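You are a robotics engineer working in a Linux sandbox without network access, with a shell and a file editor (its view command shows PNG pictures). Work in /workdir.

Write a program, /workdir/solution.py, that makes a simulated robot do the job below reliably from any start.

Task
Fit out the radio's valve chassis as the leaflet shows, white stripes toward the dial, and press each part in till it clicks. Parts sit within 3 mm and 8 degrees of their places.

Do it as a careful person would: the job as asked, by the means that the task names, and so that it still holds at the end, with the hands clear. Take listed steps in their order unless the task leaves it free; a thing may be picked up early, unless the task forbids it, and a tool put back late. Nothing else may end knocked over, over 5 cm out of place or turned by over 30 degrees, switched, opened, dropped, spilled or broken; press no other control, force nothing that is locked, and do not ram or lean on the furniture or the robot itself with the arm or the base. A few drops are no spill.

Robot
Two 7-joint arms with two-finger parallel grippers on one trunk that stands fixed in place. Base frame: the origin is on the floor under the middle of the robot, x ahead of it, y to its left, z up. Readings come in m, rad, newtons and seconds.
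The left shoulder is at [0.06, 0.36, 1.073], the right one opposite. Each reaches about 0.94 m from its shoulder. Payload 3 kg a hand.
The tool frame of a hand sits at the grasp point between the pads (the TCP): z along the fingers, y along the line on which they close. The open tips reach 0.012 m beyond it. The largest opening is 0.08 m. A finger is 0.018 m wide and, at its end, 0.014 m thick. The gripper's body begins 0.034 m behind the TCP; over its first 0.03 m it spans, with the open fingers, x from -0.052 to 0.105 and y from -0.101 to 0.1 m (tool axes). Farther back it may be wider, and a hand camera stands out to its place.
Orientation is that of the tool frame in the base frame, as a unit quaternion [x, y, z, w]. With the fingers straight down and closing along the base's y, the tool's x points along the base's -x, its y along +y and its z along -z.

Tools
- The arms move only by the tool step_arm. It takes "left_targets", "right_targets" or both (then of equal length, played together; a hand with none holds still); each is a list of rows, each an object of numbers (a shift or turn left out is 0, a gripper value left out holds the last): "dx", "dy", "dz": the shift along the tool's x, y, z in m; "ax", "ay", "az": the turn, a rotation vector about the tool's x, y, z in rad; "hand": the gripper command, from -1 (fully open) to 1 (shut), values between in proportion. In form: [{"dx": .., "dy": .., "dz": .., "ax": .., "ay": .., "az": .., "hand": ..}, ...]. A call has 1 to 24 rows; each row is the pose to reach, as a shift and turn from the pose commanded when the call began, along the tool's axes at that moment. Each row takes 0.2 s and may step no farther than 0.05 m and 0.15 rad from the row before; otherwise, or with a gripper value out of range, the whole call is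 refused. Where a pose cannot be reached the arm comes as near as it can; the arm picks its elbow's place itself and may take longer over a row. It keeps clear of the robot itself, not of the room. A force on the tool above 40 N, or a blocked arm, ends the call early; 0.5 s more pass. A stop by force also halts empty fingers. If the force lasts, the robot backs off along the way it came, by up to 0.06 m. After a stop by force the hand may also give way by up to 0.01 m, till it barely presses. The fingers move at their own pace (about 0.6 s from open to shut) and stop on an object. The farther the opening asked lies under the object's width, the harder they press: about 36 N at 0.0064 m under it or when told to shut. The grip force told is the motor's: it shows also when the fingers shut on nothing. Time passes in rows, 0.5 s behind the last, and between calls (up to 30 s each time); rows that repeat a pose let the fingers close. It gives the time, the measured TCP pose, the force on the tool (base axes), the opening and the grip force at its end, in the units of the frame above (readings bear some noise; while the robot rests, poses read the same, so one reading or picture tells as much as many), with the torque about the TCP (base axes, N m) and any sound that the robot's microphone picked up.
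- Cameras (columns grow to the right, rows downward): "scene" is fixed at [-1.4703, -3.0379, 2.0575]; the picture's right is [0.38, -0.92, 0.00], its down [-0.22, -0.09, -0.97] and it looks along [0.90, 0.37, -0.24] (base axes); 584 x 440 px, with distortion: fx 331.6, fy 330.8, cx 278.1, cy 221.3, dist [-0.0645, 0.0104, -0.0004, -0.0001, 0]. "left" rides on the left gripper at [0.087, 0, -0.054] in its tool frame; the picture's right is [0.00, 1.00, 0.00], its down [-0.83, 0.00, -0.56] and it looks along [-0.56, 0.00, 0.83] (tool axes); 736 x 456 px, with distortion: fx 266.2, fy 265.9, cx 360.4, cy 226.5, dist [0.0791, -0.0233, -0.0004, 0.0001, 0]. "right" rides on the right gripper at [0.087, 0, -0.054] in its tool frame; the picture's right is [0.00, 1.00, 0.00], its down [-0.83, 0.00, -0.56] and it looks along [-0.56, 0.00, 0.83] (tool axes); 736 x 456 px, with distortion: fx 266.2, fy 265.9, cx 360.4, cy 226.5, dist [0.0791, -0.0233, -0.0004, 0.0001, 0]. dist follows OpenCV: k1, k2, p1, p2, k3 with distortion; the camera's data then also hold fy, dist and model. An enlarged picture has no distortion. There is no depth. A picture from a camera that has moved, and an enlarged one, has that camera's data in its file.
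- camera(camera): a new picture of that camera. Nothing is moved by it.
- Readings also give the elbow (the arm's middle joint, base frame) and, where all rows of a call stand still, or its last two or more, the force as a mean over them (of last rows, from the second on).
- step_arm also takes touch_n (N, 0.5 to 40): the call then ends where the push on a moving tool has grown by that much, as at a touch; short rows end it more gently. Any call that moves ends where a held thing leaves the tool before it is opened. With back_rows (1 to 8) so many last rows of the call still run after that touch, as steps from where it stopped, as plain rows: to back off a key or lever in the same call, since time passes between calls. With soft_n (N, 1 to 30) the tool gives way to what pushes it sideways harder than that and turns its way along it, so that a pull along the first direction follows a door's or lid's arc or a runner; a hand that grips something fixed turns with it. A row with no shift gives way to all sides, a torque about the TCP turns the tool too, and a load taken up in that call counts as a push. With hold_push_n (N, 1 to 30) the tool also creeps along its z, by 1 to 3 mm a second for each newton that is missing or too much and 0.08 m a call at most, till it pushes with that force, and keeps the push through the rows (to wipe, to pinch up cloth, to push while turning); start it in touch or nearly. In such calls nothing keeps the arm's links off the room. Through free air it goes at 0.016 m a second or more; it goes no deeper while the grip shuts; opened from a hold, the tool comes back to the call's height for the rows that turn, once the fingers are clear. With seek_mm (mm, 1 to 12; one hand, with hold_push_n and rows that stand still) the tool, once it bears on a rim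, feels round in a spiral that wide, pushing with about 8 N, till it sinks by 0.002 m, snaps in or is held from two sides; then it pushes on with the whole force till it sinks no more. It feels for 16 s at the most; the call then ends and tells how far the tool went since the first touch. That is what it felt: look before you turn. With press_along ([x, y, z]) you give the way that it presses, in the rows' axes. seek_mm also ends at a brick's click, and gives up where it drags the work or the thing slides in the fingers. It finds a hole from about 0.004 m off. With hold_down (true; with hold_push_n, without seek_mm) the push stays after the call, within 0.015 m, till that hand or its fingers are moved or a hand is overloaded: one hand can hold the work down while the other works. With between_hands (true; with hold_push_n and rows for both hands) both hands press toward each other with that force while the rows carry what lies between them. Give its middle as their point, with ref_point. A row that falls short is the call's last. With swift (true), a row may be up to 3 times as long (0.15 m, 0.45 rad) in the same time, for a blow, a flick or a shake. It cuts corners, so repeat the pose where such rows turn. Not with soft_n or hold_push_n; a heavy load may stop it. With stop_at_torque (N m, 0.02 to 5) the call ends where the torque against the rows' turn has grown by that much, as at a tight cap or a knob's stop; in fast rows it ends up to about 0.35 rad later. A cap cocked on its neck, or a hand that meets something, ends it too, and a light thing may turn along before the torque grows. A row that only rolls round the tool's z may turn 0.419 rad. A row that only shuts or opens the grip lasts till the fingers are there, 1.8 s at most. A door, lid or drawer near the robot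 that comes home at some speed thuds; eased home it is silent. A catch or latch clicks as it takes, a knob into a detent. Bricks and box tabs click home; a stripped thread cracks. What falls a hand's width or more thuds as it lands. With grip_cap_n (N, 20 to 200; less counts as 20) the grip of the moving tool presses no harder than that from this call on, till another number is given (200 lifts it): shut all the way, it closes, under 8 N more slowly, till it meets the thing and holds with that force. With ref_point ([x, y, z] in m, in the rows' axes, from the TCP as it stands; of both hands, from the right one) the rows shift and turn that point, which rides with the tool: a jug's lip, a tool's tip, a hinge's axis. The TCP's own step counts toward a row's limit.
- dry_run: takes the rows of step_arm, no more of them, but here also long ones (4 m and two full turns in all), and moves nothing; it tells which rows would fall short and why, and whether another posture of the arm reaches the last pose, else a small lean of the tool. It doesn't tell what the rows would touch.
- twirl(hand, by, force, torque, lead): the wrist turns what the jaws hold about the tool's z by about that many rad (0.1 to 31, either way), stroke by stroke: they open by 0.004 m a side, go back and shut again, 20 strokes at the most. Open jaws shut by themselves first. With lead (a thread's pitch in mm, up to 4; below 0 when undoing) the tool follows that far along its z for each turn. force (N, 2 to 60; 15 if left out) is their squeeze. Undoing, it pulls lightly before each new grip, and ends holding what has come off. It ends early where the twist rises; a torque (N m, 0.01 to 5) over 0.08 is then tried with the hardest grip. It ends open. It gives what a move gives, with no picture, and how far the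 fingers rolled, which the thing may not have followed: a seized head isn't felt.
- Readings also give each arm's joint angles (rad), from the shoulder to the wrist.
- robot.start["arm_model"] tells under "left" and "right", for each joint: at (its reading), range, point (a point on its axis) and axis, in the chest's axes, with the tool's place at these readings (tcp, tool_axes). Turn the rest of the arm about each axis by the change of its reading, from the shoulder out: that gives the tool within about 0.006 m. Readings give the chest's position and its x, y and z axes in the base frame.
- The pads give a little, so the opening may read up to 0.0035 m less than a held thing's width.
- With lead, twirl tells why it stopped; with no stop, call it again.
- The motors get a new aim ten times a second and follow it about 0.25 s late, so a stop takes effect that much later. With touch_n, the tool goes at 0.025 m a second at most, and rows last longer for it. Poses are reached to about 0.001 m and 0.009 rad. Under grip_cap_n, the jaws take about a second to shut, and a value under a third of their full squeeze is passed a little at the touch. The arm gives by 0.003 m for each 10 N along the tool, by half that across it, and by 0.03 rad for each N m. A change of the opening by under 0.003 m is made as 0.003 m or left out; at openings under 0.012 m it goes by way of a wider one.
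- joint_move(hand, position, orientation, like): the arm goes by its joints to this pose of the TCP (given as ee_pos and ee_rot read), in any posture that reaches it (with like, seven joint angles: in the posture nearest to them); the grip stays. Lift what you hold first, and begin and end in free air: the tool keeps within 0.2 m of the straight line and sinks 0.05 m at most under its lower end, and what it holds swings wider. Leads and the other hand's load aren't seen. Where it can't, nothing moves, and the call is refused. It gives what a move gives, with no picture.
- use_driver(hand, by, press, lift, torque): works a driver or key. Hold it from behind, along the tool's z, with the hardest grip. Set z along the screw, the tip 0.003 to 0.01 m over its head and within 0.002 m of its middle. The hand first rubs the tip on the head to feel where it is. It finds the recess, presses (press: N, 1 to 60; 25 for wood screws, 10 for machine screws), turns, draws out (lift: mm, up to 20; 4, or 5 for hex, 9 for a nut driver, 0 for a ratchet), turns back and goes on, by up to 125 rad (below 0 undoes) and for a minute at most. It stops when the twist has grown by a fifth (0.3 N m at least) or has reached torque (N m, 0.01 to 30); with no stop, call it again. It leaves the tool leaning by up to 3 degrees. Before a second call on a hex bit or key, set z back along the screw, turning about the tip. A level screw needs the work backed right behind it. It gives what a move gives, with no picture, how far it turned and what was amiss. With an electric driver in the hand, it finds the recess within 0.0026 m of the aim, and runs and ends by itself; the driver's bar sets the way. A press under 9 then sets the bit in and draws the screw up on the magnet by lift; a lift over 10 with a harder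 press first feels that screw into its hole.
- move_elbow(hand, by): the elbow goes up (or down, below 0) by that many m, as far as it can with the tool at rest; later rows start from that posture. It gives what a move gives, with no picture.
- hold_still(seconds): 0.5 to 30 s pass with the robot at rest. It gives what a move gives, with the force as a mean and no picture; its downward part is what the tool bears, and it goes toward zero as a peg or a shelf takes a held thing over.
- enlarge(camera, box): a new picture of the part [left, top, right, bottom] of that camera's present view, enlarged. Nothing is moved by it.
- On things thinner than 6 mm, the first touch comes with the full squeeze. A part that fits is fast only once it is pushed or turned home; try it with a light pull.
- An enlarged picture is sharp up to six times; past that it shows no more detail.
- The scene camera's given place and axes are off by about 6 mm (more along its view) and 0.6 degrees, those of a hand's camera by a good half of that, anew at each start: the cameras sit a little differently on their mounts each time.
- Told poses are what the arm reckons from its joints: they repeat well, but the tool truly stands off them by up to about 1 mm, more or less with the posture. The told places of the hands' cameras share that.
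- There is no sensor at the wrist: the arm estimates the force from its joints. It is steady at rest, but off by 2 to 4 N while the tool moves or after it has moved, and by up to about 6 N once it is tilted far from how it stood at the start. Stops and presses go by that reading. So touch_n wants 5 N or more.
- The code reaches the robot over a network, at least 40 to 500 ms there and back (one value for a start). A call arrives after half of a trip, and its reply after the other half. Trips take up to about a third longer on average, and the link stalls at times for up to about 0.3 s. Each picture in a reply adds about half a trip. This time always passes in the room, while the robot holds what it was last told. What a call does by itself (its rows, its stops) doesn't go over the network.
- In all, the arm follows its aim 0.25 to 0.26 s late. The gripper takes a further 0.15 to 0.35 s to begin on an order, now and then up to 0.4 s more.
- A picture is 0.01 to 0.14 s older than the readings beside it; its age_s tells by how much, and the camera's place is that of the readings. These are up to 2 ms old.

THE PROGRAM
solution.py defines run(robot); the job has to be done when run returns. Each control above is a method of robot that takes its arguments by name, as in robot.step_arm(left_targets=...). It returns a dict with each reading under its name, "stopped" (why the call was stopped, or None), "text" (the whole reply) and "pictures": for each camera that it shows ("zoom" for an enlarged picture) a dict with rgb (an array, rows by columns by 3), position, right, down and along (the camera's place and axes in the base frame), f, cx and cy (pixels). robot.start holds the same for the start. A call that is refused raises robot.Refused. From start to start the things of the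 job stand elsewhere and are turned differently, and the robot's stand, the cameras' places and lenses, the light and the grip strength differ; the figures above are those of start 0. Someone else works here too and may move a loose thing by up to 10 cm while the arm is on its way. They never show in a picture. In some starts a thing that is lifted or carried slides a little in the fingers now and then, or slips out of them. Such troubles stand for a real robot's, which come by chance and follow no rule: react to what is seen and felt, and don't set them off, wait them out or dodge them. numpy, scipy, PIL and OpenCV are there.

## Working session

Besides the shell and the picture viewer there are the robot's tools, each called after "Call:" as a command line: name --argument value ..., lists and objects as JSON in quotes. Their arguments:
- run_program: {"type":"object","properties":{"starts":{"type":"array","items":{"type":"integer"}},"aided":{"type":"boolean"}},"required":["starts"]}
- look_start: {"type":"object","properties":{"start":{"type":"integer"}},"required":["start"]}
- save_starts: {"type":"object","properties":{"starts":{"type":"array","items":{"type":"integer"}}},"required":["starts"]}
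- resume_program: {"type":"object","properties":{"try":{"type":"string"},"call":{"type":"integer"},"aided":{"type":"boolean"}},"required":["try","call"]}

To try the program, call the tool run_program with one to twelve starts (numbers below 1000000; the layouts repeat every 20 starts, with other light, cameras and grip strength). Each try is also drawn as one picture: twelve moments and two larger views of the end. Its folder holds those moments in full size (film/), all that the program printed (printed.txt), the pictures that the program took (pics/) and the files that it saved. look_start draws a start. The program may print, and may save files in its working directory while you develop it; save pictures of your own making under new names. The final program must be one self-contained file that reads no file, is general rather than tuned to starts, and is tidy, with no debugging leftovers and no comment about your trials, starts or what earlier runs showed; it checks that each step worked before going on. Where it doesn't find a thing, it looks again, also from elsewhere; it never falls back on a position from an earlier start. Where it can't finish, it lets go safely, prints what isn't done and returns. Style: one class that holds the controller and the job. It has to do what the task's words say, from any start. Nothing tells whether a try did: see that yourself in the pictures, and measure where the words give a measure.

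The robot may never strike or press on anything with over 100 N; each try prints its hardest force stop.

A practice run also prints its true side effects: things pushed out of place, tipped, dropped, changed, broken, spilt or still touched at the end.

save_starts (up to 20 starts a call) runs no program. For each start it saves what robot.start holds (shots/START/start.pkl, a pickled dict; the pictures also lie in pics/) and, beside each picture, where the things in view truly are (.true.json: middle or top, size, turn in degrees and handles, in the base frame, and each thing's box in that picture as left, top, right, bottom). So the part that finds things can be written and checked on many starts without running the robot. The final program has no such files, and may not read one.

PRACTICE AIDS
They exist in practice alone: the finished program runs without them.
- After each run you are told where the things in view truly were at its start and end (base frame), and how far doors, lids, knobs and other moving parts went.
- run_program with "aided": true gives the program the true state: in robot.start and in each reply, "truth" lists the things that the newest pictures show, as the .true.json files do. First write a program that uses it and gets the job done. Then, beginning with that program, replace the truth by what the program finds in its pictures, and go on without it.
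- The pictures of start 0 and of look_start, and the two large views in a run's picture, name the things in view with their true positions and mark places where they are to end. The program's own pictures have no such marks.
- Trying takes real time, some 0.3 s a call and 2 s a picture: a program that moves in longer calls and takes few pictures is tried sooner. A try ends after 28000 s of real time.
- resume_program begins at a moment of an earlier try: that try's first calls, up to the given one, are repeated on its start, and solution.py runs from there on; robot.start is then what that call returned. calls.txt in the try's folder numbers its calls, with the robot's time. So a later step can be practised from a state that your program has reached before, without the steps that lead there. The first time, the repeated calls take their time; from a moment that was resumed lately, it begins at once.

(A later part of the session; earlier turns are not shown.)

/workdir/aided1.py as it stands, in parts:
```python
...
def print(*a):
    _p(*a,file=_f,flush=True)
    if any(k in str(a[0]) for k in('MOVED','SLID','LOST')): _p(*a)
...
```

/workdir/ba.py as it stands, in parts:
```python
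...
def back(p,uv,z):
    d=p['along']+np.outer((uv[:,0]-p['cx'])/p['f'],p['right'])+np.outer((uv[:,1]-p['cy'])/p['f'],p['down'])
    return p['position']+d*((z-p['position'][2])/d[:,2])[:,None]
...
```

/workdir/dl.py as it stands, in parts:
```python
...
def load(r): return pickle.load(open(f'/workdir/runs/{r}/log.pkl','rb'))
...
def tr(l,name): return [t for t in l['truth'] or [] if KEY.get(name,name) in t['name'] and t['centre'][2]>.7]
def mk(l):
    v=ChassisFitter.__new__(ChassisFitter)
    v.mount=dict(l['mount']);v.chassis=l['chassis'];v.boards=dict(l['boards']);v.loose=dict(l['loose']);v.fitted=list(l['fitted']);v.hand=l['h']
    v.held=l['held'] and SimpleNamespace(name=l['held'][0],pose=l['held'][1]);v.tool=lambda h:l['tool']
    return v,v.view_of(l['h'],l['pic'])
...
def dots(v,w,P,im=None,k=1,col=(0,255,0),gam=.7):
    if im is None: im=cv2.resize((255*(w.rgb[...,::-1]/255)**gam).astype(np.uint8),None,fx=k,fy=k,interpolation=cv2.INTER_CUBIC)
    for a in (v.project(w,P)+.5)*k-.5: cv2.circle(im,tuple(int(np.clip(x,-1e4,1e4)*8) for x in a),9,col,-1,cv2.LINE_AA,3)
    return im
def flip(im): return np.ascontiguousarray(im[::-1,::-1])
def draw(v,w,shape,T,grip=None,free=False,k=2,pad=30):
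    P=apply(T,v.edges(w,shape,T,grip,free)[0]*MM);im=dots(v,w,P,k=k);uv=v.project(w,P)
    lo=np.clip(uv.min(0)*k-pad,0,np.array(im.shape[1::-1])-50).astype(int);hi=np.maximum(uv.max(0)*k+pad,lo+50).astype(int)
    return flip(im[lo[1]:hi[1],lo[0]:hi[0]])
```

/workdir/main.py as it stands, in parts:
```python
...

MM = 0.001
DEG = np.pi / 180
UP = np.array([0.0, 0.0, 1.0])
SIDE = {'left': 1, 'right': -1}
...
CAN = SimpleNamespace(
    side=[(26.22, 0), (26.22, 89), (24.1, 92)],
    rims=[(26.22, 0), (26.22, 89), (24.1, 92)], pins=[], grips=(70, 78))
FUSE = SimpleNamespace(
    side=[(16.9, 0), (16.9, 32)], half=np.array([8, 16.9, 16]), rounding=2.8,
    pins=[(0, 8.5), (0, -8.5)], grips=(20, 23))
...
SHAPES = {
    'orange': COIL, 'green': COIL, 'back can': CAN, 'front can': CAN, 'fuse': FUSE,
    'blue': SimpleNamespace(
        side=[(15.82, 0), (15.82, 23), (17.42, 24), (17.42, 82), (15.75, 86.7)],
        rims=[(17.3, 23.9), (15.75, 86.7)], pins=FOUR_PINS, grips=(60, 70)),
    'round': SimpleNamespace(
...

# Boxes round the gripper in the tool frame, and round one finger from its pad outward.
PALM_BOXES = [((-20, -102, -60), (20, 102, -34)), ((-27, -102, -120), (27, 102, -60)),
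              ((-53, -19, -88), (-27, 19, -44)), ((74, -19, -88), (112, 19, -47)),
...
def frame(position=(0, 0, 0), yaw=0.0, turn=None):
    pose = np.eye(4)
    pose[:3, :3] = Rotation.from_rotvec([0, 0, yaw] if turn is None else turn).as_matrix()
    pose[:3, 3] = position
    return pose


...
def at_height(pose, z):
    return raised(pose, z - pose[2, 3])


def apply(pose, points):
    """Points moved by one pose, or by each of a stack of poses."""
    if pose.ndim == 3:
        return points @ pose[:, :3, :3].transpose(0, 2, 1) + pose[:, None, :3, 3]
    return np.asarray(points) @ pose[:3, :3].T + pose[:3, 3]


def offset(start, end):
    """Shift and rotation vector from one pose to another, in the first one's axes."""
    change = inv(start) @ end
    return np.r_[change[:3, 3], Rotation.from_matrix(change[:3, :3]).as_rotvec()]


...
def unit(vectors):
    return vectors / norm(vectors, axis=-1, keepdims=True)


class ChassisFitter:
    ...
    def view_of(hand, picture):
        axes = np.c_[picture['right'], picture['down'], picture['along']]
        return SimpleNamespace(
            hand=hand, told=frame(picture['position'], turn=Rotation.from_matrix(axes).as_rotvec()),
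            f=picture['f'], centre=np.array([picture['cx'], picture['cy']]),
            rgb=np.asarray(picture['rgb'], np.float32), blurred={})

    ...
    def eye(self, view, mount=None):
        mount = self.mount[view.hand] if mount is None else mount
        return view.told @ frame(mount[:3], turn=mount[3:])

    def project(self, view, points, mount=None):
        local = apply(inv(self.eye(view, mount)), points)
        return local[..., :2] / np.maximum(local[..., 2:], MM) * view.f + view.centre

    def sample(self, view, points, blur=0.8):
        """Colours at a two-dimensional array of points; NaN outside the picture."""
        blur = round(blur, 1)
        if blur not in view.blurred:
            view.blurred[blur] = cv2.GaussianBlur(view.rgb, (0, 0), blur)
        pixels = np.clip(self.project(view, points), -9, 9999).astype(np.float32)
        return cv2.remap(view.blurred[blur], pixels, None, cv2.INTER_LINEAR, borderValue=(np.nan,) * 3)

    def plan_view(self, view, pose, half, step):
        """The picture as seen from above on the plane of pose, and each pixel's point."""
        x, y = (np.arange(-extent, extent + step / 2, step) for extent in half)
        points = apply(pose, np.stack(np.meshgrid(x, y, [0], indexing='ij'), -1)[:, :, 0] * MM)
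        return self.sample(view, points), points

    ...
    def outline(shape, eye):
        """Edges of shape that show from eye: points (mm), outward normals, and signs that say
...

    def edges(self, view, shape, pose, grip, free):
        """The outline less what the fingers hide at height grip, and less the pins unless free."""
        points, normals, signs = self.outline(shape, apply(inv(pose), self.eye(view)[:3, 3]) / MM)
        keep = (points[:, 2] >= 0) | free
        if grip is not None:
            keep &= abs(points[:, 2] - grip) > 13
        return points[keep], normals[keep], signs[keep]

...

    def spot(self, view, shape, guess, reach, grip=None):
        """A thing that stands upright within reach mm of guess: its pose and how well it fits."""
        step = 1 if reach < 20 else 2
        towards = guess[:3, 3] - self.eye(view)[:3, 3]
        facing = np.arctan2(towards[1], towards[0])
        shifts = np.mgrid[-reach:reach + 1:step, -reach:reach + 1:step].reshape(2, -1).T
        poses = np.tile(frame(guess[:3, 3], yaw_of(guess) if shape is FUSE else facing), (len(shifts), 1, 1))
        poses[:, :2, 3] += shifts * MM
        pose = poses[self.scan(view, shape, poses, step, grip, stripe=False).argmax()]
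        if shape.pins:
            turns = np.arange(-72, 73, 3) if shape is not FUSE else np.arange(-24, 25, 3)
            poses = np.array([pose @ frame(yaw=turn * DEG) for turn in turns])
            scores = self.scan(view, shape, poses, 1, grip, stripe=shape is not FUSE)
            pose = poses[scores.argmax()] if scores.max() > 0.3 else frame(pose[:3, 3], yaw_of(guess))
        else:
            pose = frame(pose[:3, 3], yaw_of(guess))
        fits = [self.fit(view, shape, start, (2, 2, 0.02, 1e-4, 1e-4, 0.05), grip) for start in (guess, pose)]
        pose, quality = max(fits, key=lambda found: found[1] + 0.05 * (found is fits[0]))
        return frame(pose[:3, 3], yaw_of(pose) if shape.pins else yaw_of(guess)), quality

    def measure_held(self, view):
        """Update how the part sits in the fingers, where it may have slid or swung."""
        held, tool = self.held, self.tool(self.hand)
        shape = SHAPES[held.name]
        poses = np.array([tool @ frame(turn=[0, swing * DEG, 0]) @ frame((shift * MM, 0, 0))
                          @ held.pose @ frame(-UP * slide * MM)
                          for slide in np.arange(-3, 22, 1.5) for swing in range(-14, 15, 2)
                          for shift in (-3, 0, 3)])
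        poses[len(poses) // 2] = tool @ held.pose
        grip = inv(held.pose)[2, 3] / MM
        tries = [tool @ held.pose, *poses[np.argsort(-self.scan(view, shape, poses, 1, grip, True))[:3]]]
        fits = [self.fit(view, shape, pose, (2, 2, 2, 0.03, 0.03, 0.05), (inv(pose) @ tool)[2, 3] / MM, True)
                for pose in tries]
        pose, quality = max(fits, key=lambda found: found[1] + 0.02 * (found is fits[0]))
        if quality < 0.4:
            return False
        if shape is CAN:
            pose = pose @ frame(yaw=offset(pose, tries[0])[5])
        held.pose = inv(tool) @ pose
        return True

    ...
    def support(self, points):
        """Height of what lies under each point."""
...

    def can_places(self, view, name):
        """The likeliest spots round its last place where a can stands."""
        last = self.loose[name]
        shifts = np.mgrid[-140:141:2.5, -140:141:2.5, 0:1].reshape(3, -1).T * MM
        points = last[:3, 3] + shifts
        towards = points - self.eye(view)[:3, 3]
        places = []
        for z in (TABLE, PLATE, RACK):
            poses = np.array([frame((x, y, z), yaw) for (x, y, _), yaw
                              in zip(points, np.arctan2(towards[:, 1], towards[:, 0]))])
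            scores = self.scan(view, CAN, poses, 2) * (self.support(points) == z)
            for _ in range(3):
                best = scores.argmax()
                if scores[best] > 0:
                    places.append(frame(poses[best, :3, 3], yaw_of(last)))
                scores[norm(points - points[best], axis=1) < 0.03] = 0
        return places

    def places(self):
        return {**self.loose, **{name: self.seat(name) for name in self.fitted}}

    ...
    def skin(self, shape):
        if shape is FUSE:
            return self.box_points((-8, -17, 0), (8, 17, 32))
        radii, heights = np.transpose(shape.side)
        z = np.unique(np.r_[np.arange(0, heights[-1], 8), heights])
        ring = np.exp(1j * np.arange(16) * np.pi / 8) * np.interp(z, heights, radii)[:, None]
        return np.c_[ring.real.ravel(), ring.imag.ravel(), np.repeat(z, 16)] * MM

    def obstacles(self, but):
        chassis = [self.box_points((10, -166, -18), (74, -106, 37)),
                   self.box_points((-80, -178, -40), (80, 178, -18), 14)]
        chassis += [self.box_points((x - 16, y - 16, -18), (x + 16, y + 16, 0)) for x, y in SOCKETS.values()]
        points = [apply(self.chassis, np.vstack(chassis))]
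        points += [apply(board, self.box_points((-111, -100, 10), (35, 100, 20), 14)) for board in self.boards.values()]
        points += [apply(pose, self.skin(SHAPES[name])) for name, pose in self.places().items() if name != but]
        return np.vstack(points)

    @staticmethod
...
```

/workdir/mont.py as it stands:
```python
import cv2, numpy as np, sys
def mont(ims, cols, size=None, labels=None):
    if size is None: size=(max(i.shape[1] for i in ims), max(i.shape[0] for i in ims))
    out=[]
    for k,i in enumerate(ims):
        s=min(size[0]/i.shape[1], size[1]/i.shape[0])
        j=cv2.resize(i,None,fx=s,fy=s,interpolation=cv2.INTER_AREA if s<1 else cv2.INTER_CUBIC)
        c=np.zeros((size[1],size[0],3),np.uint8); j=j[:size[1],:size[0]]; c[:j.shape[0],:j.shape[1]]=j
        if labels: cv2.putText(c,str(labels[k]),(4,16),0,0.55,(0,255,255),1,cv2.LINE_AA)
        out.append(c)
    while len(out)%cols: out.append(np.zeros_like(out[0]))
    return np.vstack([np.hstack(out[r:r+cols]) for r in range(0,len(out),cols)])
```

View /workdir/v/a.png

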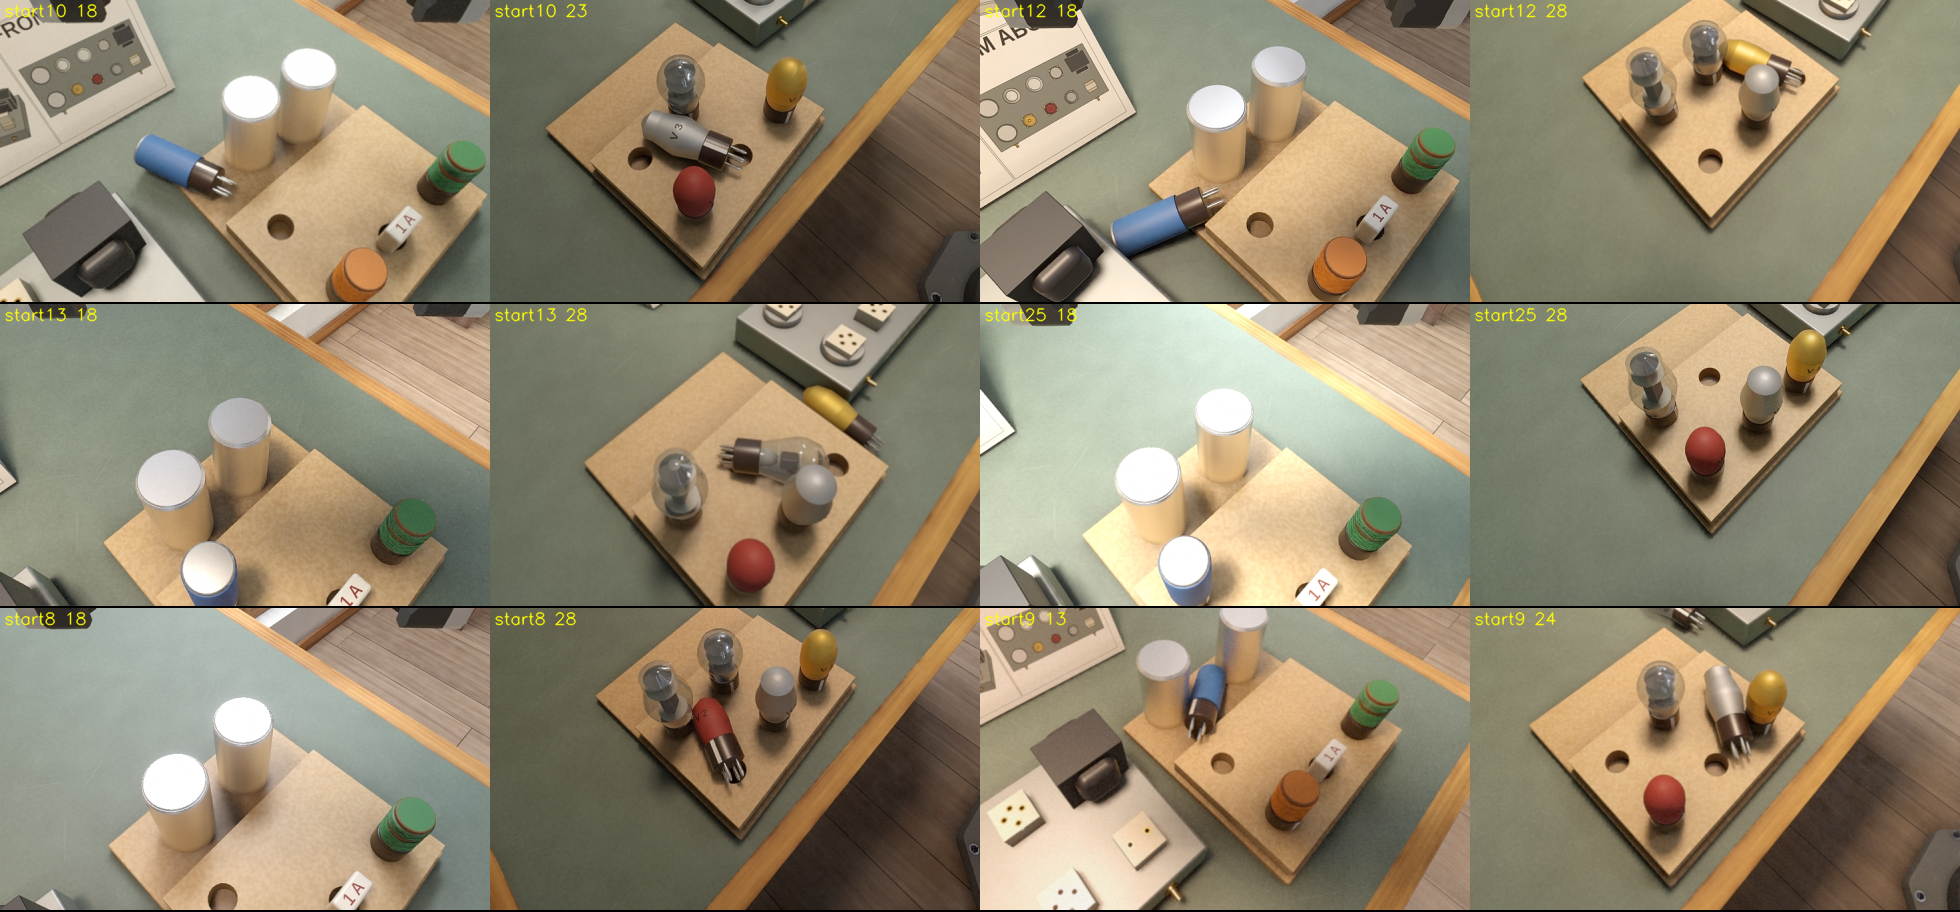

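```bash
cd /workdir && python - <<'E'
s=open('main.py').read()
s=s.replace("""rgb=np.asarray(picture['rgb'], np.float32), blurred={})""","""rgb=np.asarray(picture['rgb'], np.float32), blurred={}, hidden=[])""")
s=s.replace('''        """Colours at a two-dimensional array of points; NaN outside the picture."""''','''        """Colours at a two-dimensional array of points; NaN where the picture does not show them."""''')
s=s.replace('''            view.blurred[blur] = cv2.GaussianBlur(view.rgb, (0, 0), blur)
''','''            view.blurred[blur] = cv2.GaussianBlur(view.rgb, (0, 0), blur)
            for polygon in view.hidden:
                cv2.fillConvexPoly(view.blurred[blur], polygon, (np.nan,) * 3)
''')
s=s.replace('''    def plan_view(self''','''    def hide_others(self, view, name):
        """Blank all parts but one out of a new picture."""
        for other, pose in self.places().items():
            pixels = self.project(view, apply(pose, self.skin(SHAPES[other])))
            if other != name and abs(pixels).max() < 5000:
                view.hidden.append(cv2.convexHull(pixels.astype(np.int32)))
        return view

    def plan_view(self''')
s=s.replace('''def apply(pose, points):''','''def poses_along(shape, middles, axes, back=-UP):
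    """Poses of a part with these middles and axes, turned so that x points toward back."""
    side = unit(np.cross(axes, back))
    columns = np.cross(side, axes), side, axes, middles - axes * shape.side[-1][1] * MM / 2
    poses = np.tile(np.eye(4), (len(middles), 1, 1))
    poses[:, :3] = np.stack(np.broadcast_arrays(*columns), -1)
    return poses


def middle_of(shape, pose):
    return apply(pose, UP * shape.side[-1][1] * MM / 2)


def stands(pose):
    return pose[2, 2] > 0.97


def apply(pose, points):''')
a=s.index('    def edges(self');b=s.index('    def spot(self')
s=s[:a]+'''    def edges(self, view, shape, pose, features, grip=None):
        """These features of the outline, less what the fingers hide at height grip."""
        points, normals, signs = self.outline(shape, apply(inv(pose), self.eye(view)[:3, 3]) / MM)
        keep = np.select([points[:, 2] < 0, signs < 0], [PINS, STRIPE], BODY) & features > 0
        if grip is not None:
            keep &= abs(points[:, 2] - grip) > 13
        return points[keep], normals[keep], signs[keep]

    @staticmethod
    def contrast(inner, outer, signs):
        step = outer - inner
        return np.nan_to_num(np.maximum(np.where(signs, signs * step.mean(-1), norm(step, axis=-1) / 1.7), 0))

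    def pixel_size(self, view, pose):
        return norm(pose[:3, 3] - self.eye(view)[:3, 3]) / view.f / MM

    def scan(self, view, shape, poses, gap, features, grip=None):
        """Edge evidence for each of the poses, which all show the shape much as the middle one."""
        middle, stride = poses[len(poses) // 2], 1 + len(poses) // 2000
        points, normals, signs = (column[::stride] for column in self.edges(view, shape, middle, features, grip))
        if not len(points):
            return np.zeros(len(poses))
        blur = max(0.8, 0.6 * gap / self.pixel_size(view, middle))
        inner, outer = (self.sample(view, apply(poses, (points + way * gap * normals) * MM), blur) for way in (-1, 1))
        edge = self.contrast(inner, outer, signs) / (np.nan_to_num(inner + outer).mean(-1) / 2 + 30)
        return (edge / (edge + 0.25)).mean(1)

    def match(self, view, shape, pose, window, features, grip):
        """For each outline point in view, the way (mm) to the nearest edge and that edge's strength."""
        points, normals, signs = self.edges(view, shape, pose, features, grip)
        if not len(points):
            return points, normals, *np.zeros((3, 0))
        pixel = self.pixel_size(view, pose)
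        count = int(5 * window / pixel) + 3
        t = np.arange(-count, count + 1) * pixel / 2
        colours = self.sample(view, apply(pose, (points[:, None] + t[:, None] * normals[:, None]) * MM))
        edge = self.contrast(colours[:, :-4], colours[:, 4:], signs[:, None])
        edge /= np.nan_to_num(colours).mean((1, 2))[:, None] + 30
        before, here, after, t = edge[:, :-2], edge[:, 1:-1], edge[:, 2:], t[3:-3]
        peaks = ((here >= before) & (here > after)) * here ** 2 / (here ** 2 + 0.08 ** 2)
        best = np.arange(len(points)), (peaks * np.exp(-0.5 * (t / window) ** 2)).argmax(1)
        between = (before - after) / np.minimum(before - 2 * here + after, -1e-6)
        shifts = t[best[1]] + pixel / 4 * np.clip(between[best], -1, 1)
        return points, normals, shifts, peaks[best], np.isfinite(colours).all((1, 2))

    def fit(self, views, shape, pose, slack, features, grip=None):
        """Draw the outline onto the nearest edges. slack (mm, rad) says how far pose may be off.
        Returns the pose and the share of the outline that lies on an edge."""
        pivot = frame(UP * (grip or 0) * MM)
        guess, prior = pose @ pivot, np.diag(0.25 / np.square(slack))
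        for window in np.maximum((2, 1.2, 0.8, 0.5, 0.4, 0.4), self.pixel_size(views[0], pose)):
            matches = [self.match(view, shape, pose, window, features, grip) for view in views]
            points, normals, shifts, strength, in_view = map(np.concatenate, zip(*matches))
            if len(points) < 10:
                return pose, 0.0
            slopes = np.c_[normals, np.cross(points - pivot[:3, 3] / MM, normals)]
            pull = prior @ (offset(pose @ pivot, guess) / [MM, MM, MM, 1, 1, 1])
            change = np.zeros(6)
            for scale in (1, 0.6, 0.4, 0.3):
                weight = strength / (1 + ((shifts - slopes @ change) / (scale * window)) ** 2) ** 1.5
                change = np.linalg.solve(slopes.T @ (slopes * weight[:, None]) + prior,
                                         slopes.T @ (weight * shifts) + pull)
            pose = pose @ pivot @ frame(change[:3] * MM, turn=change[3:]) @ inv(pivot)
        on_edge = strength * (abs(shifts - slopes @ change) < 1.5 * window)
        return pose, on_edge @ in_view / max(in_view.sum(), 0.6 * len(points))

'''+s[b:]
s=s.replace("self.scan(view, shape, poses, step, grip, stripe=False)","self.scan(view, shape, poses, step, BODY, grip)")
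s=s.replace("self.scan(view, shape, poses, 1, grip, stripe=shape is not FUSE)","self.scan(view, shape, poses, 1, BODY if shape is FUSE else STRIPE, grip)")
s=s.replace("""fits = [self.fit(view, shape, start, (2, 2, 0.02, 1e-4, 1e-4, 0.05), grip) for start in (guess, pose)]""","""fits = [self.fit([view], shape, start, STANDING, BODY | STRIPE, grip) for start in (guess, pose)]""")
s=s.replace("self.scan(view, shape, poses, 1, grip, True)","self.scan(view, shape, poses, 1, WHOLE, grip)")
s=s.replace("""        fits = [self.fit(view, shape, pose, (2, 2, 2, 0.03, 0.03, 0.05), (inv(pose) @ tool)[2, 3] / MM, True)
                for pose in tries]""","""        fits = [self.fit([view], shape, pose, HELD, WHOLE, (inv(pose) @ tool)[2, 3] / MM) for pose in tries]""")
s=s.replace('''
# Boxes round the gripper''','''BODY, STRIPE, PINS, WHOLE = 1, 2, 4, 7  # features of an outline
# How far a guessed pose may be off, along (mm) and about (rad) the part's axes.
STANDING = (2, 2, 0.02, 1e-4, 1e-4, 0.05)
HELD = (2, 2, 2, 0.03, 0.03, 0.05)
LYING = (5, 5, 5, 0.1, 0.1, 0.1)

# Boxes round the gripper''')
a=s.index('    def can_places(');b=s.index('    def places(')
s=s[:a]+'''    def candidates(self, view, shape, place):
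        """The likeliest poses round a point in which one picture shows a fallen part or a moved can."""
        spots = place + np.mgrid[-135:136:3, -135:136:3, 0:1].reshape(3, -1).T * MM
        spots[:, 2] = self.support(spots)
        half = FUSE.half[0] if shape is FUSE else max(shape.side)[0]
        stances = [(frame(yaw=turn * DEG)[:3, 0], half) for turn in range(0, 360, 10)]
        if shape is CAN:
            stances.append((UP, CAN.side[-1][1] / 2))
        found = []
        for axis, height in stances:
            middles = spots + UP * height * MM
            poses = poses_along(shape, middles, axis, -UP if shape is FUSE else middles - self.eye(view)[:3, 3])
            scores = self.scan(view, shape, poses, 2.5, WHOLE if shape is FUSE else BODY)
            found += [(scores[i], poses[i], middles[i]) for i in np.argsort(-scores)[:30]]
        kept = []
        for _, pose, middle in sorted(found, key=lambda entry: -entry[0]):
            if len(kept) < 4 and all(norm(middle - middle_of(shape, other)) > 0.015 for other in kept):
                kept.append(pose)
        return kept

    def locate(self, views, shape, pose, seen_from):
        """Fit a part in any stance to several pictures, from a guess that is unsure in depth."""
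        features, noise = WHOLE if shape is FUSE else BODY, np.random.default_rng(0)
        for depth, across, gap in ((16, 2, 3), (5, 2.5, 2), (2, 1.5, 1.5)):
            ends = apply(pose, np.outer([0, shape.side[-1][1] * MM], UP))
            shifts = noise.normal(size=(2001, 2, 1)) * depth * unit(ends - seen_from)
            shifts += noise.normal(size=shifts.shape) * across
            shifts[len(shifts) // 2] = 0
            ends = ends + shifts * MM
            poses = poses_along(shape, ends.mean(1), unit(ends[:, 1] - ends[:, 0]), pose[:3, 0])
            pose = poses[sum(self.scan(view, shape, poses, gap, features) for view in views).argmax()]
        flipped = pose @ frame(UP * shape.side[-1][1] * MM, turn=[np.pi, 0, 0])
        fits = [self.fit(views, shape, start, LYING, features) for start in (pose, flipped)]
        return max(fits, key=lambda found: found[1])

'''+s[b:]
open('main.py','w').write(s)
s=open('dl.py').read()
s=s.replace("def draw(v,w,shape,T,grip=None,free=False,k=2,pad=30):","def draw(v,w,shape,T,feat=1,grip=None,k=2,pad=30):").replace("v.edges(w,shape,T,grip,free)","v.edges(w,shape,T,feat,grip)")
open('dl.py','w').write(s)
E
cat > t10.py <<'E'
from dl import *
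cases=[]
for r in sorted(glob.glob('runs/01[56]_*')):
    L=load(r[5:]);O=[i for i,l in enumerate(L) if l['tag'].startswith('overview') and 'None' not in l['tag']]
    for i in O[::3]: cases.append((r[5:],i,L[i:i+3],L[i]['tag'].split(' ',1)[1]))
cases.append(('014_start6',23,load('014_start6')[23:26],'back can'));cases.append(('013_start14',60,load('013_start14')[60:63],'fuse'))
ims=[];lab=[]
for r,i,ls,n in cases:
    v,_=mk(ls[0]);sh=SHAPES[n];P=at_height(v.loose[n],.78)[:3,3];ts=tr(ls[0],n);t=min(ts,key=lambda t:norm(t['centre'][:2]-P[:2])) if ts else None
    if t and t['tilt']<5 and sh is not CAN or sh is CAN and t['tilt']<5 and i>15: continue
    t0=time.time();V=[v.hide_others(v.view_of(l['h'],l['pic']),n) for l in ls]
    F=sorted([v.locate(V,sh,c,v.eye(w)[:3,3]) for w in V for c in v.candidates(w,sh,P)],key=lambda f:-f[1])
    cen=lambda T:apply(T,UP*(sh.side[-1][1]-16*bool(sh.pins))/2000)
    T,q=F[0];ok=[bool(t) and norm(cen(f[0])-t['centre'])<.012 for f in F]
    print(r[4:],n,'q%.2f'%q,(cen(T)-t['centre'])*1000 if t else None,'tilt %.0f/%s'%(np.degrees(np.arccos(T[2,2])),t and t['tilt']),'hits',sum(ok),'false %.2f'%max([0]+[f[1] for f,o in zip(F,ok) if not o]),'off',t and ((t['centre']-P)[:2]*1000).round(),'%.0fs'%(time.time()-t0),flush=True)
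E
python t10.py
```

```text
start0 front can q0.68 [ 0.3 -0.6 -0.7] tilt 0/0 hits 4 false 0.35 off [0. 1.] 15s
start0 round q0.47 [ 4.9  5.1 -7.8] tilt 67/80 hits 3 false 0.38 off [-18. -18.] 10s
start0 grey q0.38 None tilt 107/None hits 0 false 0.38 off None 11s
start0 red q0.34 None tilt 75/None hits 0 false 0.34 off None 10s
start1 round q0.65 [-0.4 -0.3 -0.1] tilt 79/83 hits 2 false 0.36 off [ -6. -36.] 10s
start1 red q0.41 None tilt 100/None hits 0 false 0.41 off None 10s
start2 blue q0.46 [-49.  150.5 -38.1] tilt 95/110 hits 0 false 0.46 off [ 50. -47.] 14s
start2 tall q0.46 [-371.3 -157.2   24.4] tilt 47/84 hits 0 false 0.46 off [382.  24.] 12s
start3 front can q0.72 [-0.3 -0.1  0.1] tilt 0/0 hits 3 false 0.34 off [ 1. -1.] 15s
start7 red q0.34 [ -50.2 -248.6   13. ] tilt 86/89 hits 1 false 0.34 off [ 17. 150.] 10s
start10 blue q0.76 [ 2.   0.6 -0.1] tilt 91/91 hits 4 false 0.41 off [105.  20.] 13s
start10 grey q0.78 [-0.2 -0.6  0.6] tilt 86/86 hits 2 false 0.36 off [37. 28.] 12s
start12 blue q0.77 [ 0.2  1.6 -0.1] tilt 103/103 hits 4 false 0.41 off [64. 49.] 13s
start12 gold q0.79 [0.3 0.6 0. ] tilt 87/87 hits 1 false 0.41 off [35. 23.] 11s
start12 red q0.40 None tilt 95/None hits 0 false 0.40 off None 10s
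start13 orange q0.76 [ 0.6 -0.2  0.1] tilt 93/92 hits 3 false 0.46 off [-5. 97.] 11s
start13 gold q0.65 [-0.1 -0.6 -0.3] tilt 83/84 hits 3 false 0.43 off [ 26. -55.] 11s
start13 round q0.52 [ -19.6 -101.4  -33.1] tilt 89/82 hits 0 false 0.52 off [-27. -20.] 10s
start25 orange q0.84 [-1.3 -0.9 -0.5] tilt 94/92 hits 1 false 0.51 off [-97. 117.] 11s
start25 round q0.36 [-192.3 -404.4   18.6] tilt 89/83 hits 0 false 0.36 off [197. 290.] 11s
start8 blue q0.36 None tilt 79/None hits 0 false 0.36 off None 14s
start8 red q0.77 [-0.4  0.7 -0. ] tilt 89/88 hits 2 false 0.42 off [30. -9.] 10s
start9 blue q0.42 [-58.3 117.  -39.6] tilt 94/102 hits 0 false 0.42 off [ 60. -37.] 13s
start9 tall q0.43 [-273.4  179.4    3.2] tilt 77/84 hits 0 false 0.43 off [ 144. -200.] 12s
start9 grey q0.45 [122.7 -76.1 -35.9] tilt 84/86 hits 0 false 0.45 off [ 27. -45.] 11s
start6 back can q0.46 [-39.3 170.8 -12.8] tilt 74/81 hits 0 false 0.46 off [-30. -30.] 13s
start14 fuse q0.86 [ 0.5 -1.  -1.3] tilt 91/90 hits 3 false 0.48 off [27. 10.] 5s
```

```bash
cd /workdir && cat > a.py <<'E'
from dl import *
ims=[];lab=[]
for r,n in(('015_start2','blue'),('016_start13','round'),('016_start9','grey'),('014_start6','back can')):
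    L=load(r);i=[i for i,l in enumerate(L) if l['tag']=='overview '+n][0] if r[:3]!='014' else 23;ls=L[i:i+3]
    v,_=mk(ls[0]);sh=SHAPES[n];P=at_height(v.loose[n],.78)[:3,3];t=max(tr(ls[0],n),key=lambda t:t['tilt'])
    V=[v.hide_others(v.view_of(l['h'],l['pic']),n) for l in ls]
    a=np.radians(np.arange(0,360,4));s=np.radians(t['tilt']);ax=np.c_[np.cos(a)*np.sin(s),np.sin(a)*np.sin(s),0*a+np.cos(s)]
    T,q=max([v.fit(V,sh,p,LYING,BODY) for p in poses_along(sh,t['centre']+ax*.008*bool(sh.pins),ax)],key=lambda f:f[1])
    print(r,n,'q',round(q,2),[round(float(v.scan(w,sh,T[None],2.5,BODY)[0]),2) for w in V])
    for w in V:
        C=v.candidates(w,sh,P);print('   ',[(round(float(v.scan(w,sh,c[None],2.5,BODY)[0]),2),int(norm(middle_of(sh,c)-middle_of(sh,T))*1000)) for c in C])
        im=None
        for c in C: im=dots(v,w,apply(c,v.edges(w,sh,c,BODY)[0]*MM),im,col=(0,0,255))
        ims.append(flip(dots(v,w,apply(T,v.edges(w,sh,T,BODY)[0]*MM),im)))
cv2.imwrite('v/a.png',mont(ims,3,(560,347)))
E
python a.py
```

```text
015_start2 blue q 0.39 [0.19, 0.15, 0.18]
    [(0.51, 185), (0.46, 161), (0.47, 177), (0.46, 168)]
    [(0.43, 155), (0.41, 173), (0.43, 182), (0.42, 188)]
    [(0.49, 165), (0.44, 167), (0.47, 169), (0.43, 158)]
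016_start13 round q 0.67 [0.34, 0.3, 0.36]
    [(0.5, 114), (0.48, 132), (0.47, 123), (0.46, 100)]
    [(0.54, 116), (0.54, 121), (0.51, 128), (0.52, 135)]
    [(0.53, 123), (0.53, 113), (0.52, 107), (0.48, 132)]
016_start9 grey q 0.77 [0.36, 0.4, 0.35]
    [(0.44, 114), (0.43, 50), (0.41, 75), (0.41, 65)]
    [(0.52, 123), (0.41, 86), (0.41, 15), (0.39, 69)]
    [(0.39, 115), (0.39, 96), (0.38, 92), (0.39, 104)]
014_start6 back can q 0.75 [0.34, 0.42, 0.45]
    [(0.46, 159), (0.49, 172), (0.42, 182), (0.45, 165)]
    [(0.51, 168), (0.48, 178), (0.45, 161), (0.36, 199)]
    [(0.49, 170), (0.49, 172), (0.44, 181), (0.45, 163)]
```

View /workdir/v/a.png

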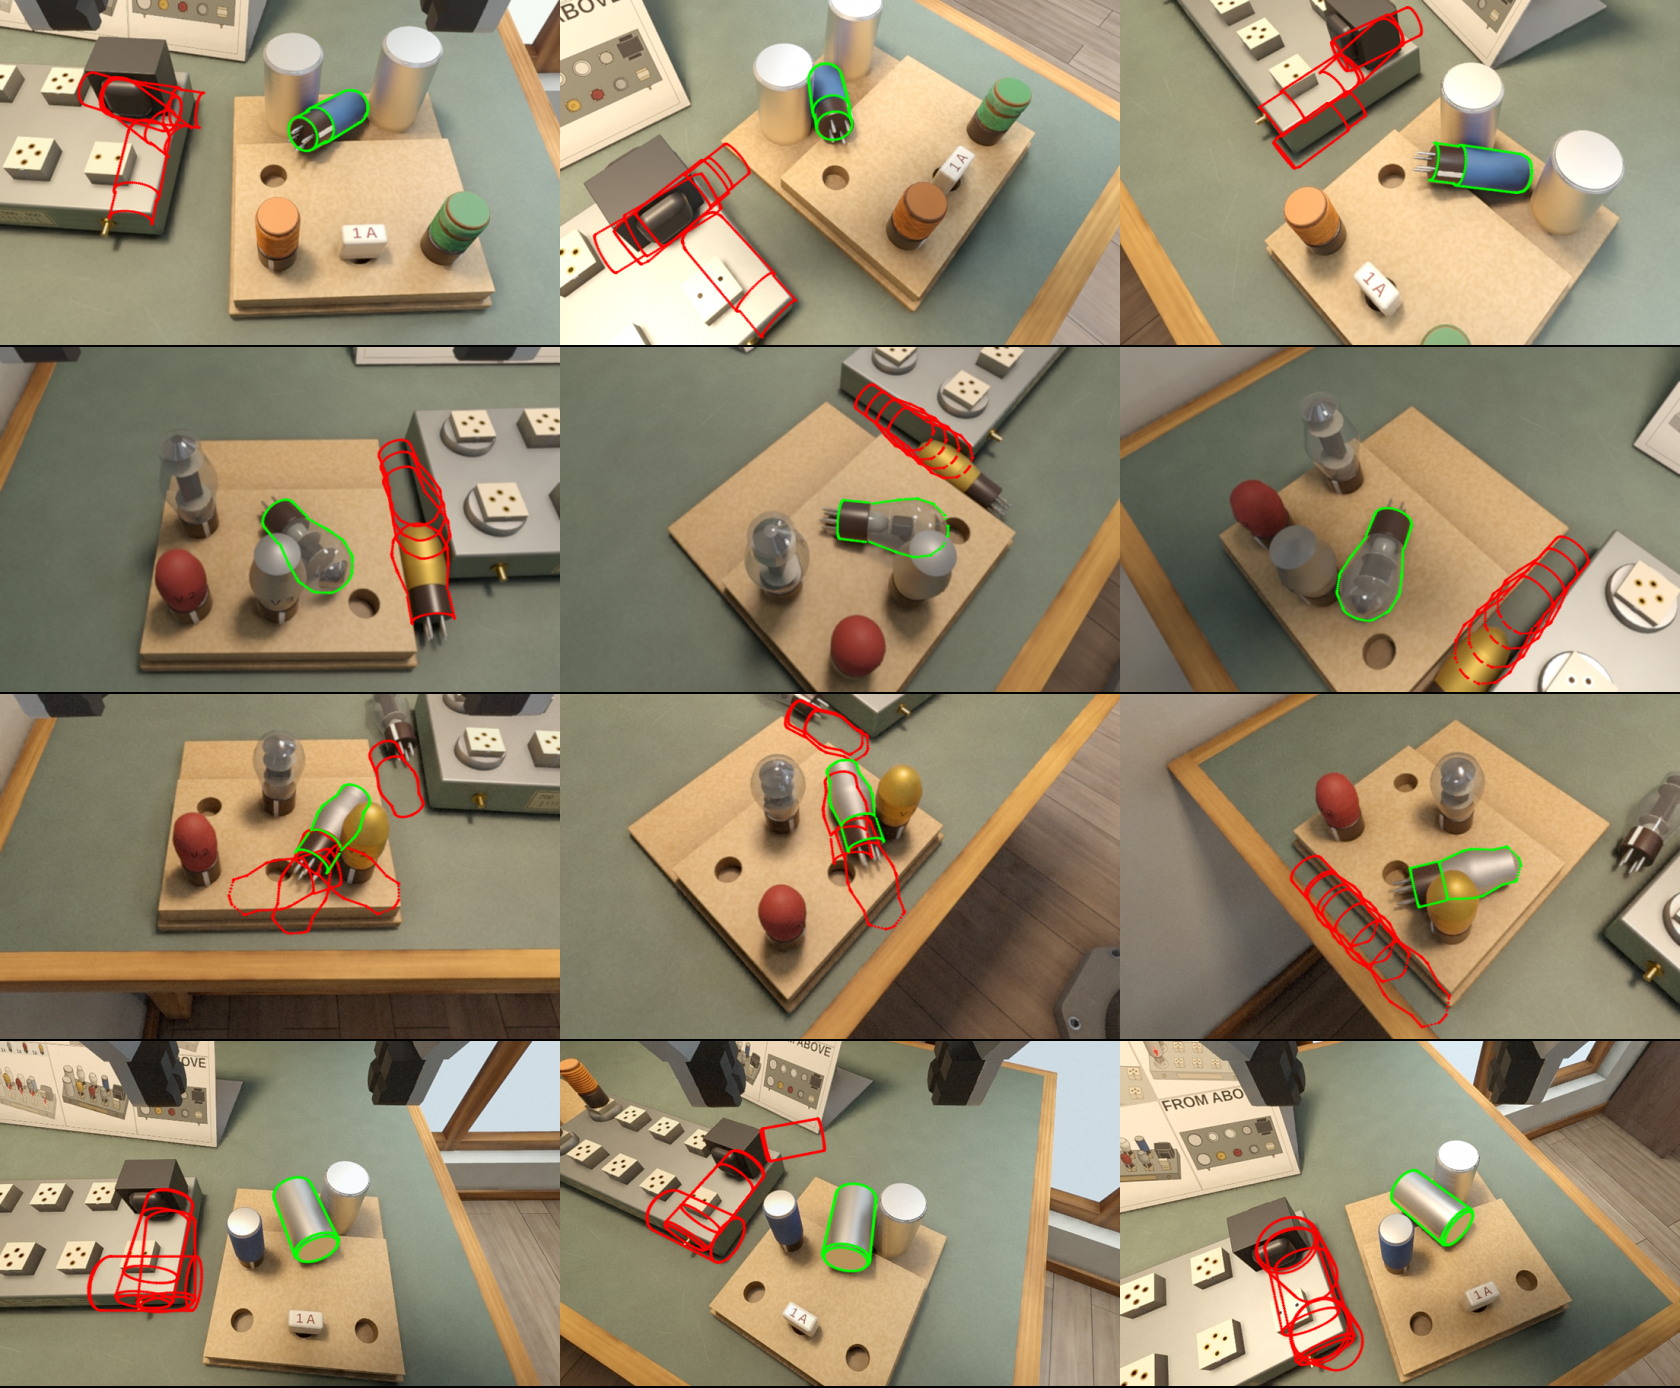

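```bash
cd /workdir && python - <<'E'
s=open('main.py').read()
a=s.index('        found = []\n        for axis, height in stances');b=s.index('    def locate(')
s=s[:a]+'''        poses = []
        for axis, height in stances:
            middles = spots + UP * height * MM
            poses.append(poses_along(shape, middles, axis, -UP if shape is FUSE else middles - self.eye(view)[:3, 3]))
        scores = np.array([self.scan(view, shape, stack, 2.5, WHOLE if shape is FUSE else BODY) for stack in poses])
        merits, found = scores.max(0) - KK * scores.mean(0), []
        for _ in range(8):
            best = merits.argmax()
            found.append(poses[scores[:, best].argmax()][best])
            merits[norm(spots - spots[best], axis=1) < 0.03] = -1
        return found

'''+s[b:]
s=s.replace("MM = 0.001\n","MM = 0.001\nKK = 0.7\n")
open('main.py','w').write(s)
s=open('t10.py').read()
s=s.replace("ims=[];lab=[]","main.KK=float(sys.argv[1]);HIDE=int(sys.argv[2])").replace("V=[v.hide_others(v.view_of(l['h'],l['pic']),n) for l in ls]","V=[v.hide_others(v.view_of(l['h'],l['pic']),n) if HIDE else v.view_of(l['h'],l['pic']) for l in ls]")
s=s.replace("    t0=time.time()","    if not t or abs(t['centre']-P)[:2].max()>.13: continue\n    t0=time.time()")
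a=s.index("    print(r[4:]")
s=s[:a]+"    print(r[9:],n[:5],'%.2f/%d/%.2f;'%(max([0]+[f[1] for f,o in zip(F,ok) if o]),sum(ok),max([0]+[f[1] for f,o in zip(F,ok) if not o])),end=' ',flush=True)\nprint()\n"
open('t10.py','w').write(s)
E
export OMP_NUM_THREADS=1 OPENBLAS_NUM_THREADS=1; (timeout 560 python t10.py 0.8 1 > o1.txt &  timeout 560 python t10.py 0.8 0 > o2.txt; wait); cat o1.txt o2.txt
```

```text
0 front 0.68/3/0.38; 0 round 0.47/3/0.38; 1 round 0.65/2/0.38; 2 blue 0.00/0/0.46; 3 front 0.72/3/0.38; 10 blue 0.75/2/0.41; 10 grey 0.78/2/0.36; 12 blue 0.77/3/0.63; 12 gold 0.79/2/0.42; 13 orang 0.76/2/0.49; 13 gold 0.65/3/0.37; 13 round 0.67/1/0.52; 25 orang 0.84/2/0.57; 8 red 0.77/2/0.45; 9 blue 0.00/0/0.42; 9 grey 0.76/2/0.45; 6 back  0.75/1/0.55; 14 fuse 0.00/0/0.55; 
0 front 0.68/3/0.68; 0 round 0.47/1/0.38; 1 round 0.62/1/0.34; 2 blue 0.68/2/0.46; 3 front 0.72/3/0.69; 10 blue 0.68/2/0.41; 10 grey 0.80/2/0.35; 12 blue 0.77/3/0.44; 12 gold 0.76/2/0.42; 13 orang 0.76/2/0.49; 13 gold 0.65/3/0.52; 13 round 0.00/0/0.42; 25 orang 0.84/1/0.57; 8 red 0.79/3/0.42; 9 blue 0.59/2/0.39; 9 grey 0.64/2/0.45; 6 back  0.00/0/0.66; 14 fuse 0.00/0/0.55; 
```

```bash
cd /workdir && python - <<'E'
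s=open('main.py').read()
a=s.index('    def hide_others(');b=s.index('    def plan_view(')
s=s[:a]+'''    def masked(self, view, name, pose):
        """A copy of a picture without the other parts that would stand in front of this one at pose."""
        eye, hidden = self.eye(view)[:3, 3], []
        depth = norm(middle_of(SHAPES[name], pose) - eye) + 0.015
        for other, place in self.places().items():
            pixels = self.project(view, apply(place, self.skin(SHAPES[other])))
            if other != name and norm(middle_of(SHAPES[other], place) - eye) < depth and abs(pixels).max() < 5000:
                hidden.append(cv2.convexHull(pixels.astype(np.int32)))
        return SimpleNamespace(**dict(vars(view), hidden=hidden, blurred={}))

'''+s[b:]
s=s.replace('''    def locate(self, views, shape, pose, seen_from):
        """Fit a part in any stance to several pictures, from a guess that is unsure in depth."""
''','''    def locate(self, views, name, pose, seen_from):
        """Fit a part in any stance to several pictures, from a guess that is unsure in depth."""
        shape, views = SHAPES[name], [self.masked(view, name, pose) for view in views]
''')
s=s.replace("        for _ in range(8):\n            best = merits","        for _ in range(12):\n            best = merits").replace("axis=1) < 0.03] = -1","axis=1) < RR] = -1").replace("KK = 0.7\n","KK = 0.7\nRR = 0.03\n")
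open('main.py','w').write(s)
s=open('t10.py').read()
s=s.replace("HIDE=int(sys.argv[2])","HIDE=0;main.RR=float(sys.argv[2])").replace("v.locate(V,sh,","v.locate(V,n,")
open('t10.py','w').write(s)
E
export OMP_NUM_THREADS=1 OPENBLAS_NUM_THREADS=1; (timeout 570 python t10.py 0.4 0.03 > o1.txt &  timeout 570 python t10.py 0.7 0.022 > o2.txt; wait); cat o1.txt o2.txt
```

```text
0 front 0.68/3/0.33; 0 round 0.50/3/0.44; 1 round 0.65/2/0.42; 2 blue 0.00/0/0.48; 3 front 0.72/3/0.41; 10 blue 0.75/2/0.41; 10 grey 0.78/3/0.36; 12 blue 0.77/3/0.62; 12 gold 0.79/2/0.46; 13 orang 0.76/2/0.53; 13 gold 0.65/3/0.35; 13 round 0.00/0/0.41; 25 orang 0.84/1/0.54; 8 red 0.78/3/0.41; 9 blue 0.00/0/0.43; 9 grey 0.76/3/0.45; 6 back  0.00/0/0.55; 14 fuse 0.00/0/0.48; 
0 front 0.68/3/0.35; 0 round 0.50/2/0.44; 1 round 0.65/2/0.40; 2 blue 0.00/0/0.48; 3 front 0.72/3/0.39; 10 blue 0.75/2/0.41; 10 grey 0.78/3/0.36; 12 blue 0.77/3/0.61; 12 gold 0.79/2/0.41; 13 orang 0.76/3/0.51; 13 gold 0.65/3/0.37; 13 round 0.66/1/0.41; 25 orang 0.84/1/0.57; 8 red 0.78/3/0.42; 9 blue 0.00/0/0.43; 9 grey 0.76/2/0.45; 6 back  0.00/0/0.45; 14 fuse 0.86/1/0.55; 
```

```bash
cd /workdir && python - <<'E'
s=open('main.py').read()
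a=s.index('    def masked(');b=s.index('    def plan_view(')
s=s[:a]+'''    def cover(self, view, name):
        """Note in a picture how far off the other parts are, to leave out what they hide."""
        view.depth = np.full(view.rgb.shape[:2], 9, np.float32)
        points = self.other_parts(name)
        depths = apply(inv(self.eye(view)), points)[:, 2]
        for depth, pixel in sorted(zip(depths, self.project(view, points).astype(int).tolist()), reverse=True):
            if depth > 0.03:
                cv2.circle(view.depth, pixel, int(0.005 * view.f / depth), depth - 0.005, -1)
        return view

'''+s[b:]
s=s.replace("blurred={}, hidden=[])","blurred={}, depth=None)")
s=s.replace('''            for polygon in view.hidden:
                cv2.fillConvexPoly(view.blurred[blur], polygon, (np.nan,) * 3)
''','')
s=s.replace('''        return cv2.remap(view.blurred[blur], pixels, None, cv2.INTER_LINEAR, borderValue=(np.nan,) * 3)
''','''        colours = cv2.remap(view.blurred[blur], pixels, None, cv2.INTER_LINEAR, borderValue=(np.nan,) * 3)
        if view.depth is not None:
            eye = self.eye(view)
            colours[(points - eye[:3, 3]) @ eye[:3, 2] > cv2.remap(view.depth, pixels, None, cv2.INTER_NEAREST)] = np.nan
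        return colours
''')
s=s.replace('''    def locate(self, views, name, pose, seen_from):
        """Fit a part in any stance to several pictures, from a guess that is unsure in depth."""
        shape, views = SHAPES[name], [self.masked(view, name, pose) for view in views]
''','''    def locate(self, views, shape, pose, seen_from):
        """Fit a part in any stance to several pictures, from a guess that is unsure in depth."""
''')
s=s.replace("merits, found = scores.max(0) - KK * scores.mean(0), []","merits, found = scores.max(0) - KK * scores.mean(0) - norm(spots - place, axis=1), []")
s=s.replace('''        points += [apply(pose, self.skin(SHAPES[name])) for name, pose in self.places().items() if name != but]
        return np.vstack(points)
''','''        return np.vstack(points + [self.other_parts(but)])
''').replace('''    def obstacles(self, but):''','''    def other_parts(self, but):
        return np.vstack([apply(pose, self.skin(SHAPES[name])) for name, pose in self.places().items() if name != but])

    def obstacles(self, but):''')
open('main.py','w').write(s)
s=open('t10.py').read()
s=s.replace("HIDE=0","HIDE=1").replace("v.locate(V,n,","v.locate(V,sh,").replace("hide_others","cover")
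open('t10.py','w').write(s)
E
export OMP_NUM_THREADS=1 OPENBLAS_NUM_THREADS=1; (timeout 570 python t10.py 0.4 0.022 > o1.txt &  timeout 570 python t10.py 0.7 0.022 > o2.txt; wait); cat o1.txt o2.txt
```

```text
0 front 0.68/3/0.37; 0 round 0.67/4/0.38; 1 round 0.67/2/0.42; 2 blue 0.00/0/0.46; 3 front 0.72/4/0.39; 10 blue 0.76/2/0.44; 10 grey 0.80/3/0.38; 12 blue 0.77/4/0.57; 12 gold 0.80/2/0.41; 13 orang 0.76/3/0.49; 13 gold 0.65/3/0.37; 13 round 0.68/1/0.55; 25 orang 0.84/1/0.57; 8 red 0.79/2/0.46; 9 blue 0.00/0/0.40; 9 grey 0.76/3/0.45; 6 back  0.76/4/0.46; 14 fuse 0.86/1/0.56; 
0 front 0.68/4/0.37; 0 round 0.67/4/0.38; 1 round 0.67/2/0.42; 2 blue 0.00/0/0.46; 3 front 0.72/3/0.39; 10 blue 0.76/2/0.44; 10 grey 0.80/2/0.38; 12 blue 0.77/4/0.57; 12 gold 0.80/2/0.41; 13 orang 0.76/3/0.49; 13 gold 0.65/3/0.36; 13 round 0.68/1/0.55; 25 orang 0.84/1/0.57; 8 red 0.79/2/0.46; 9 blue 0.00/0/0.41; 9 grey 0.76/2/0.34; 6 back  0.76/4/0.42; 14 fuse 0.86/1/0.71; 
```

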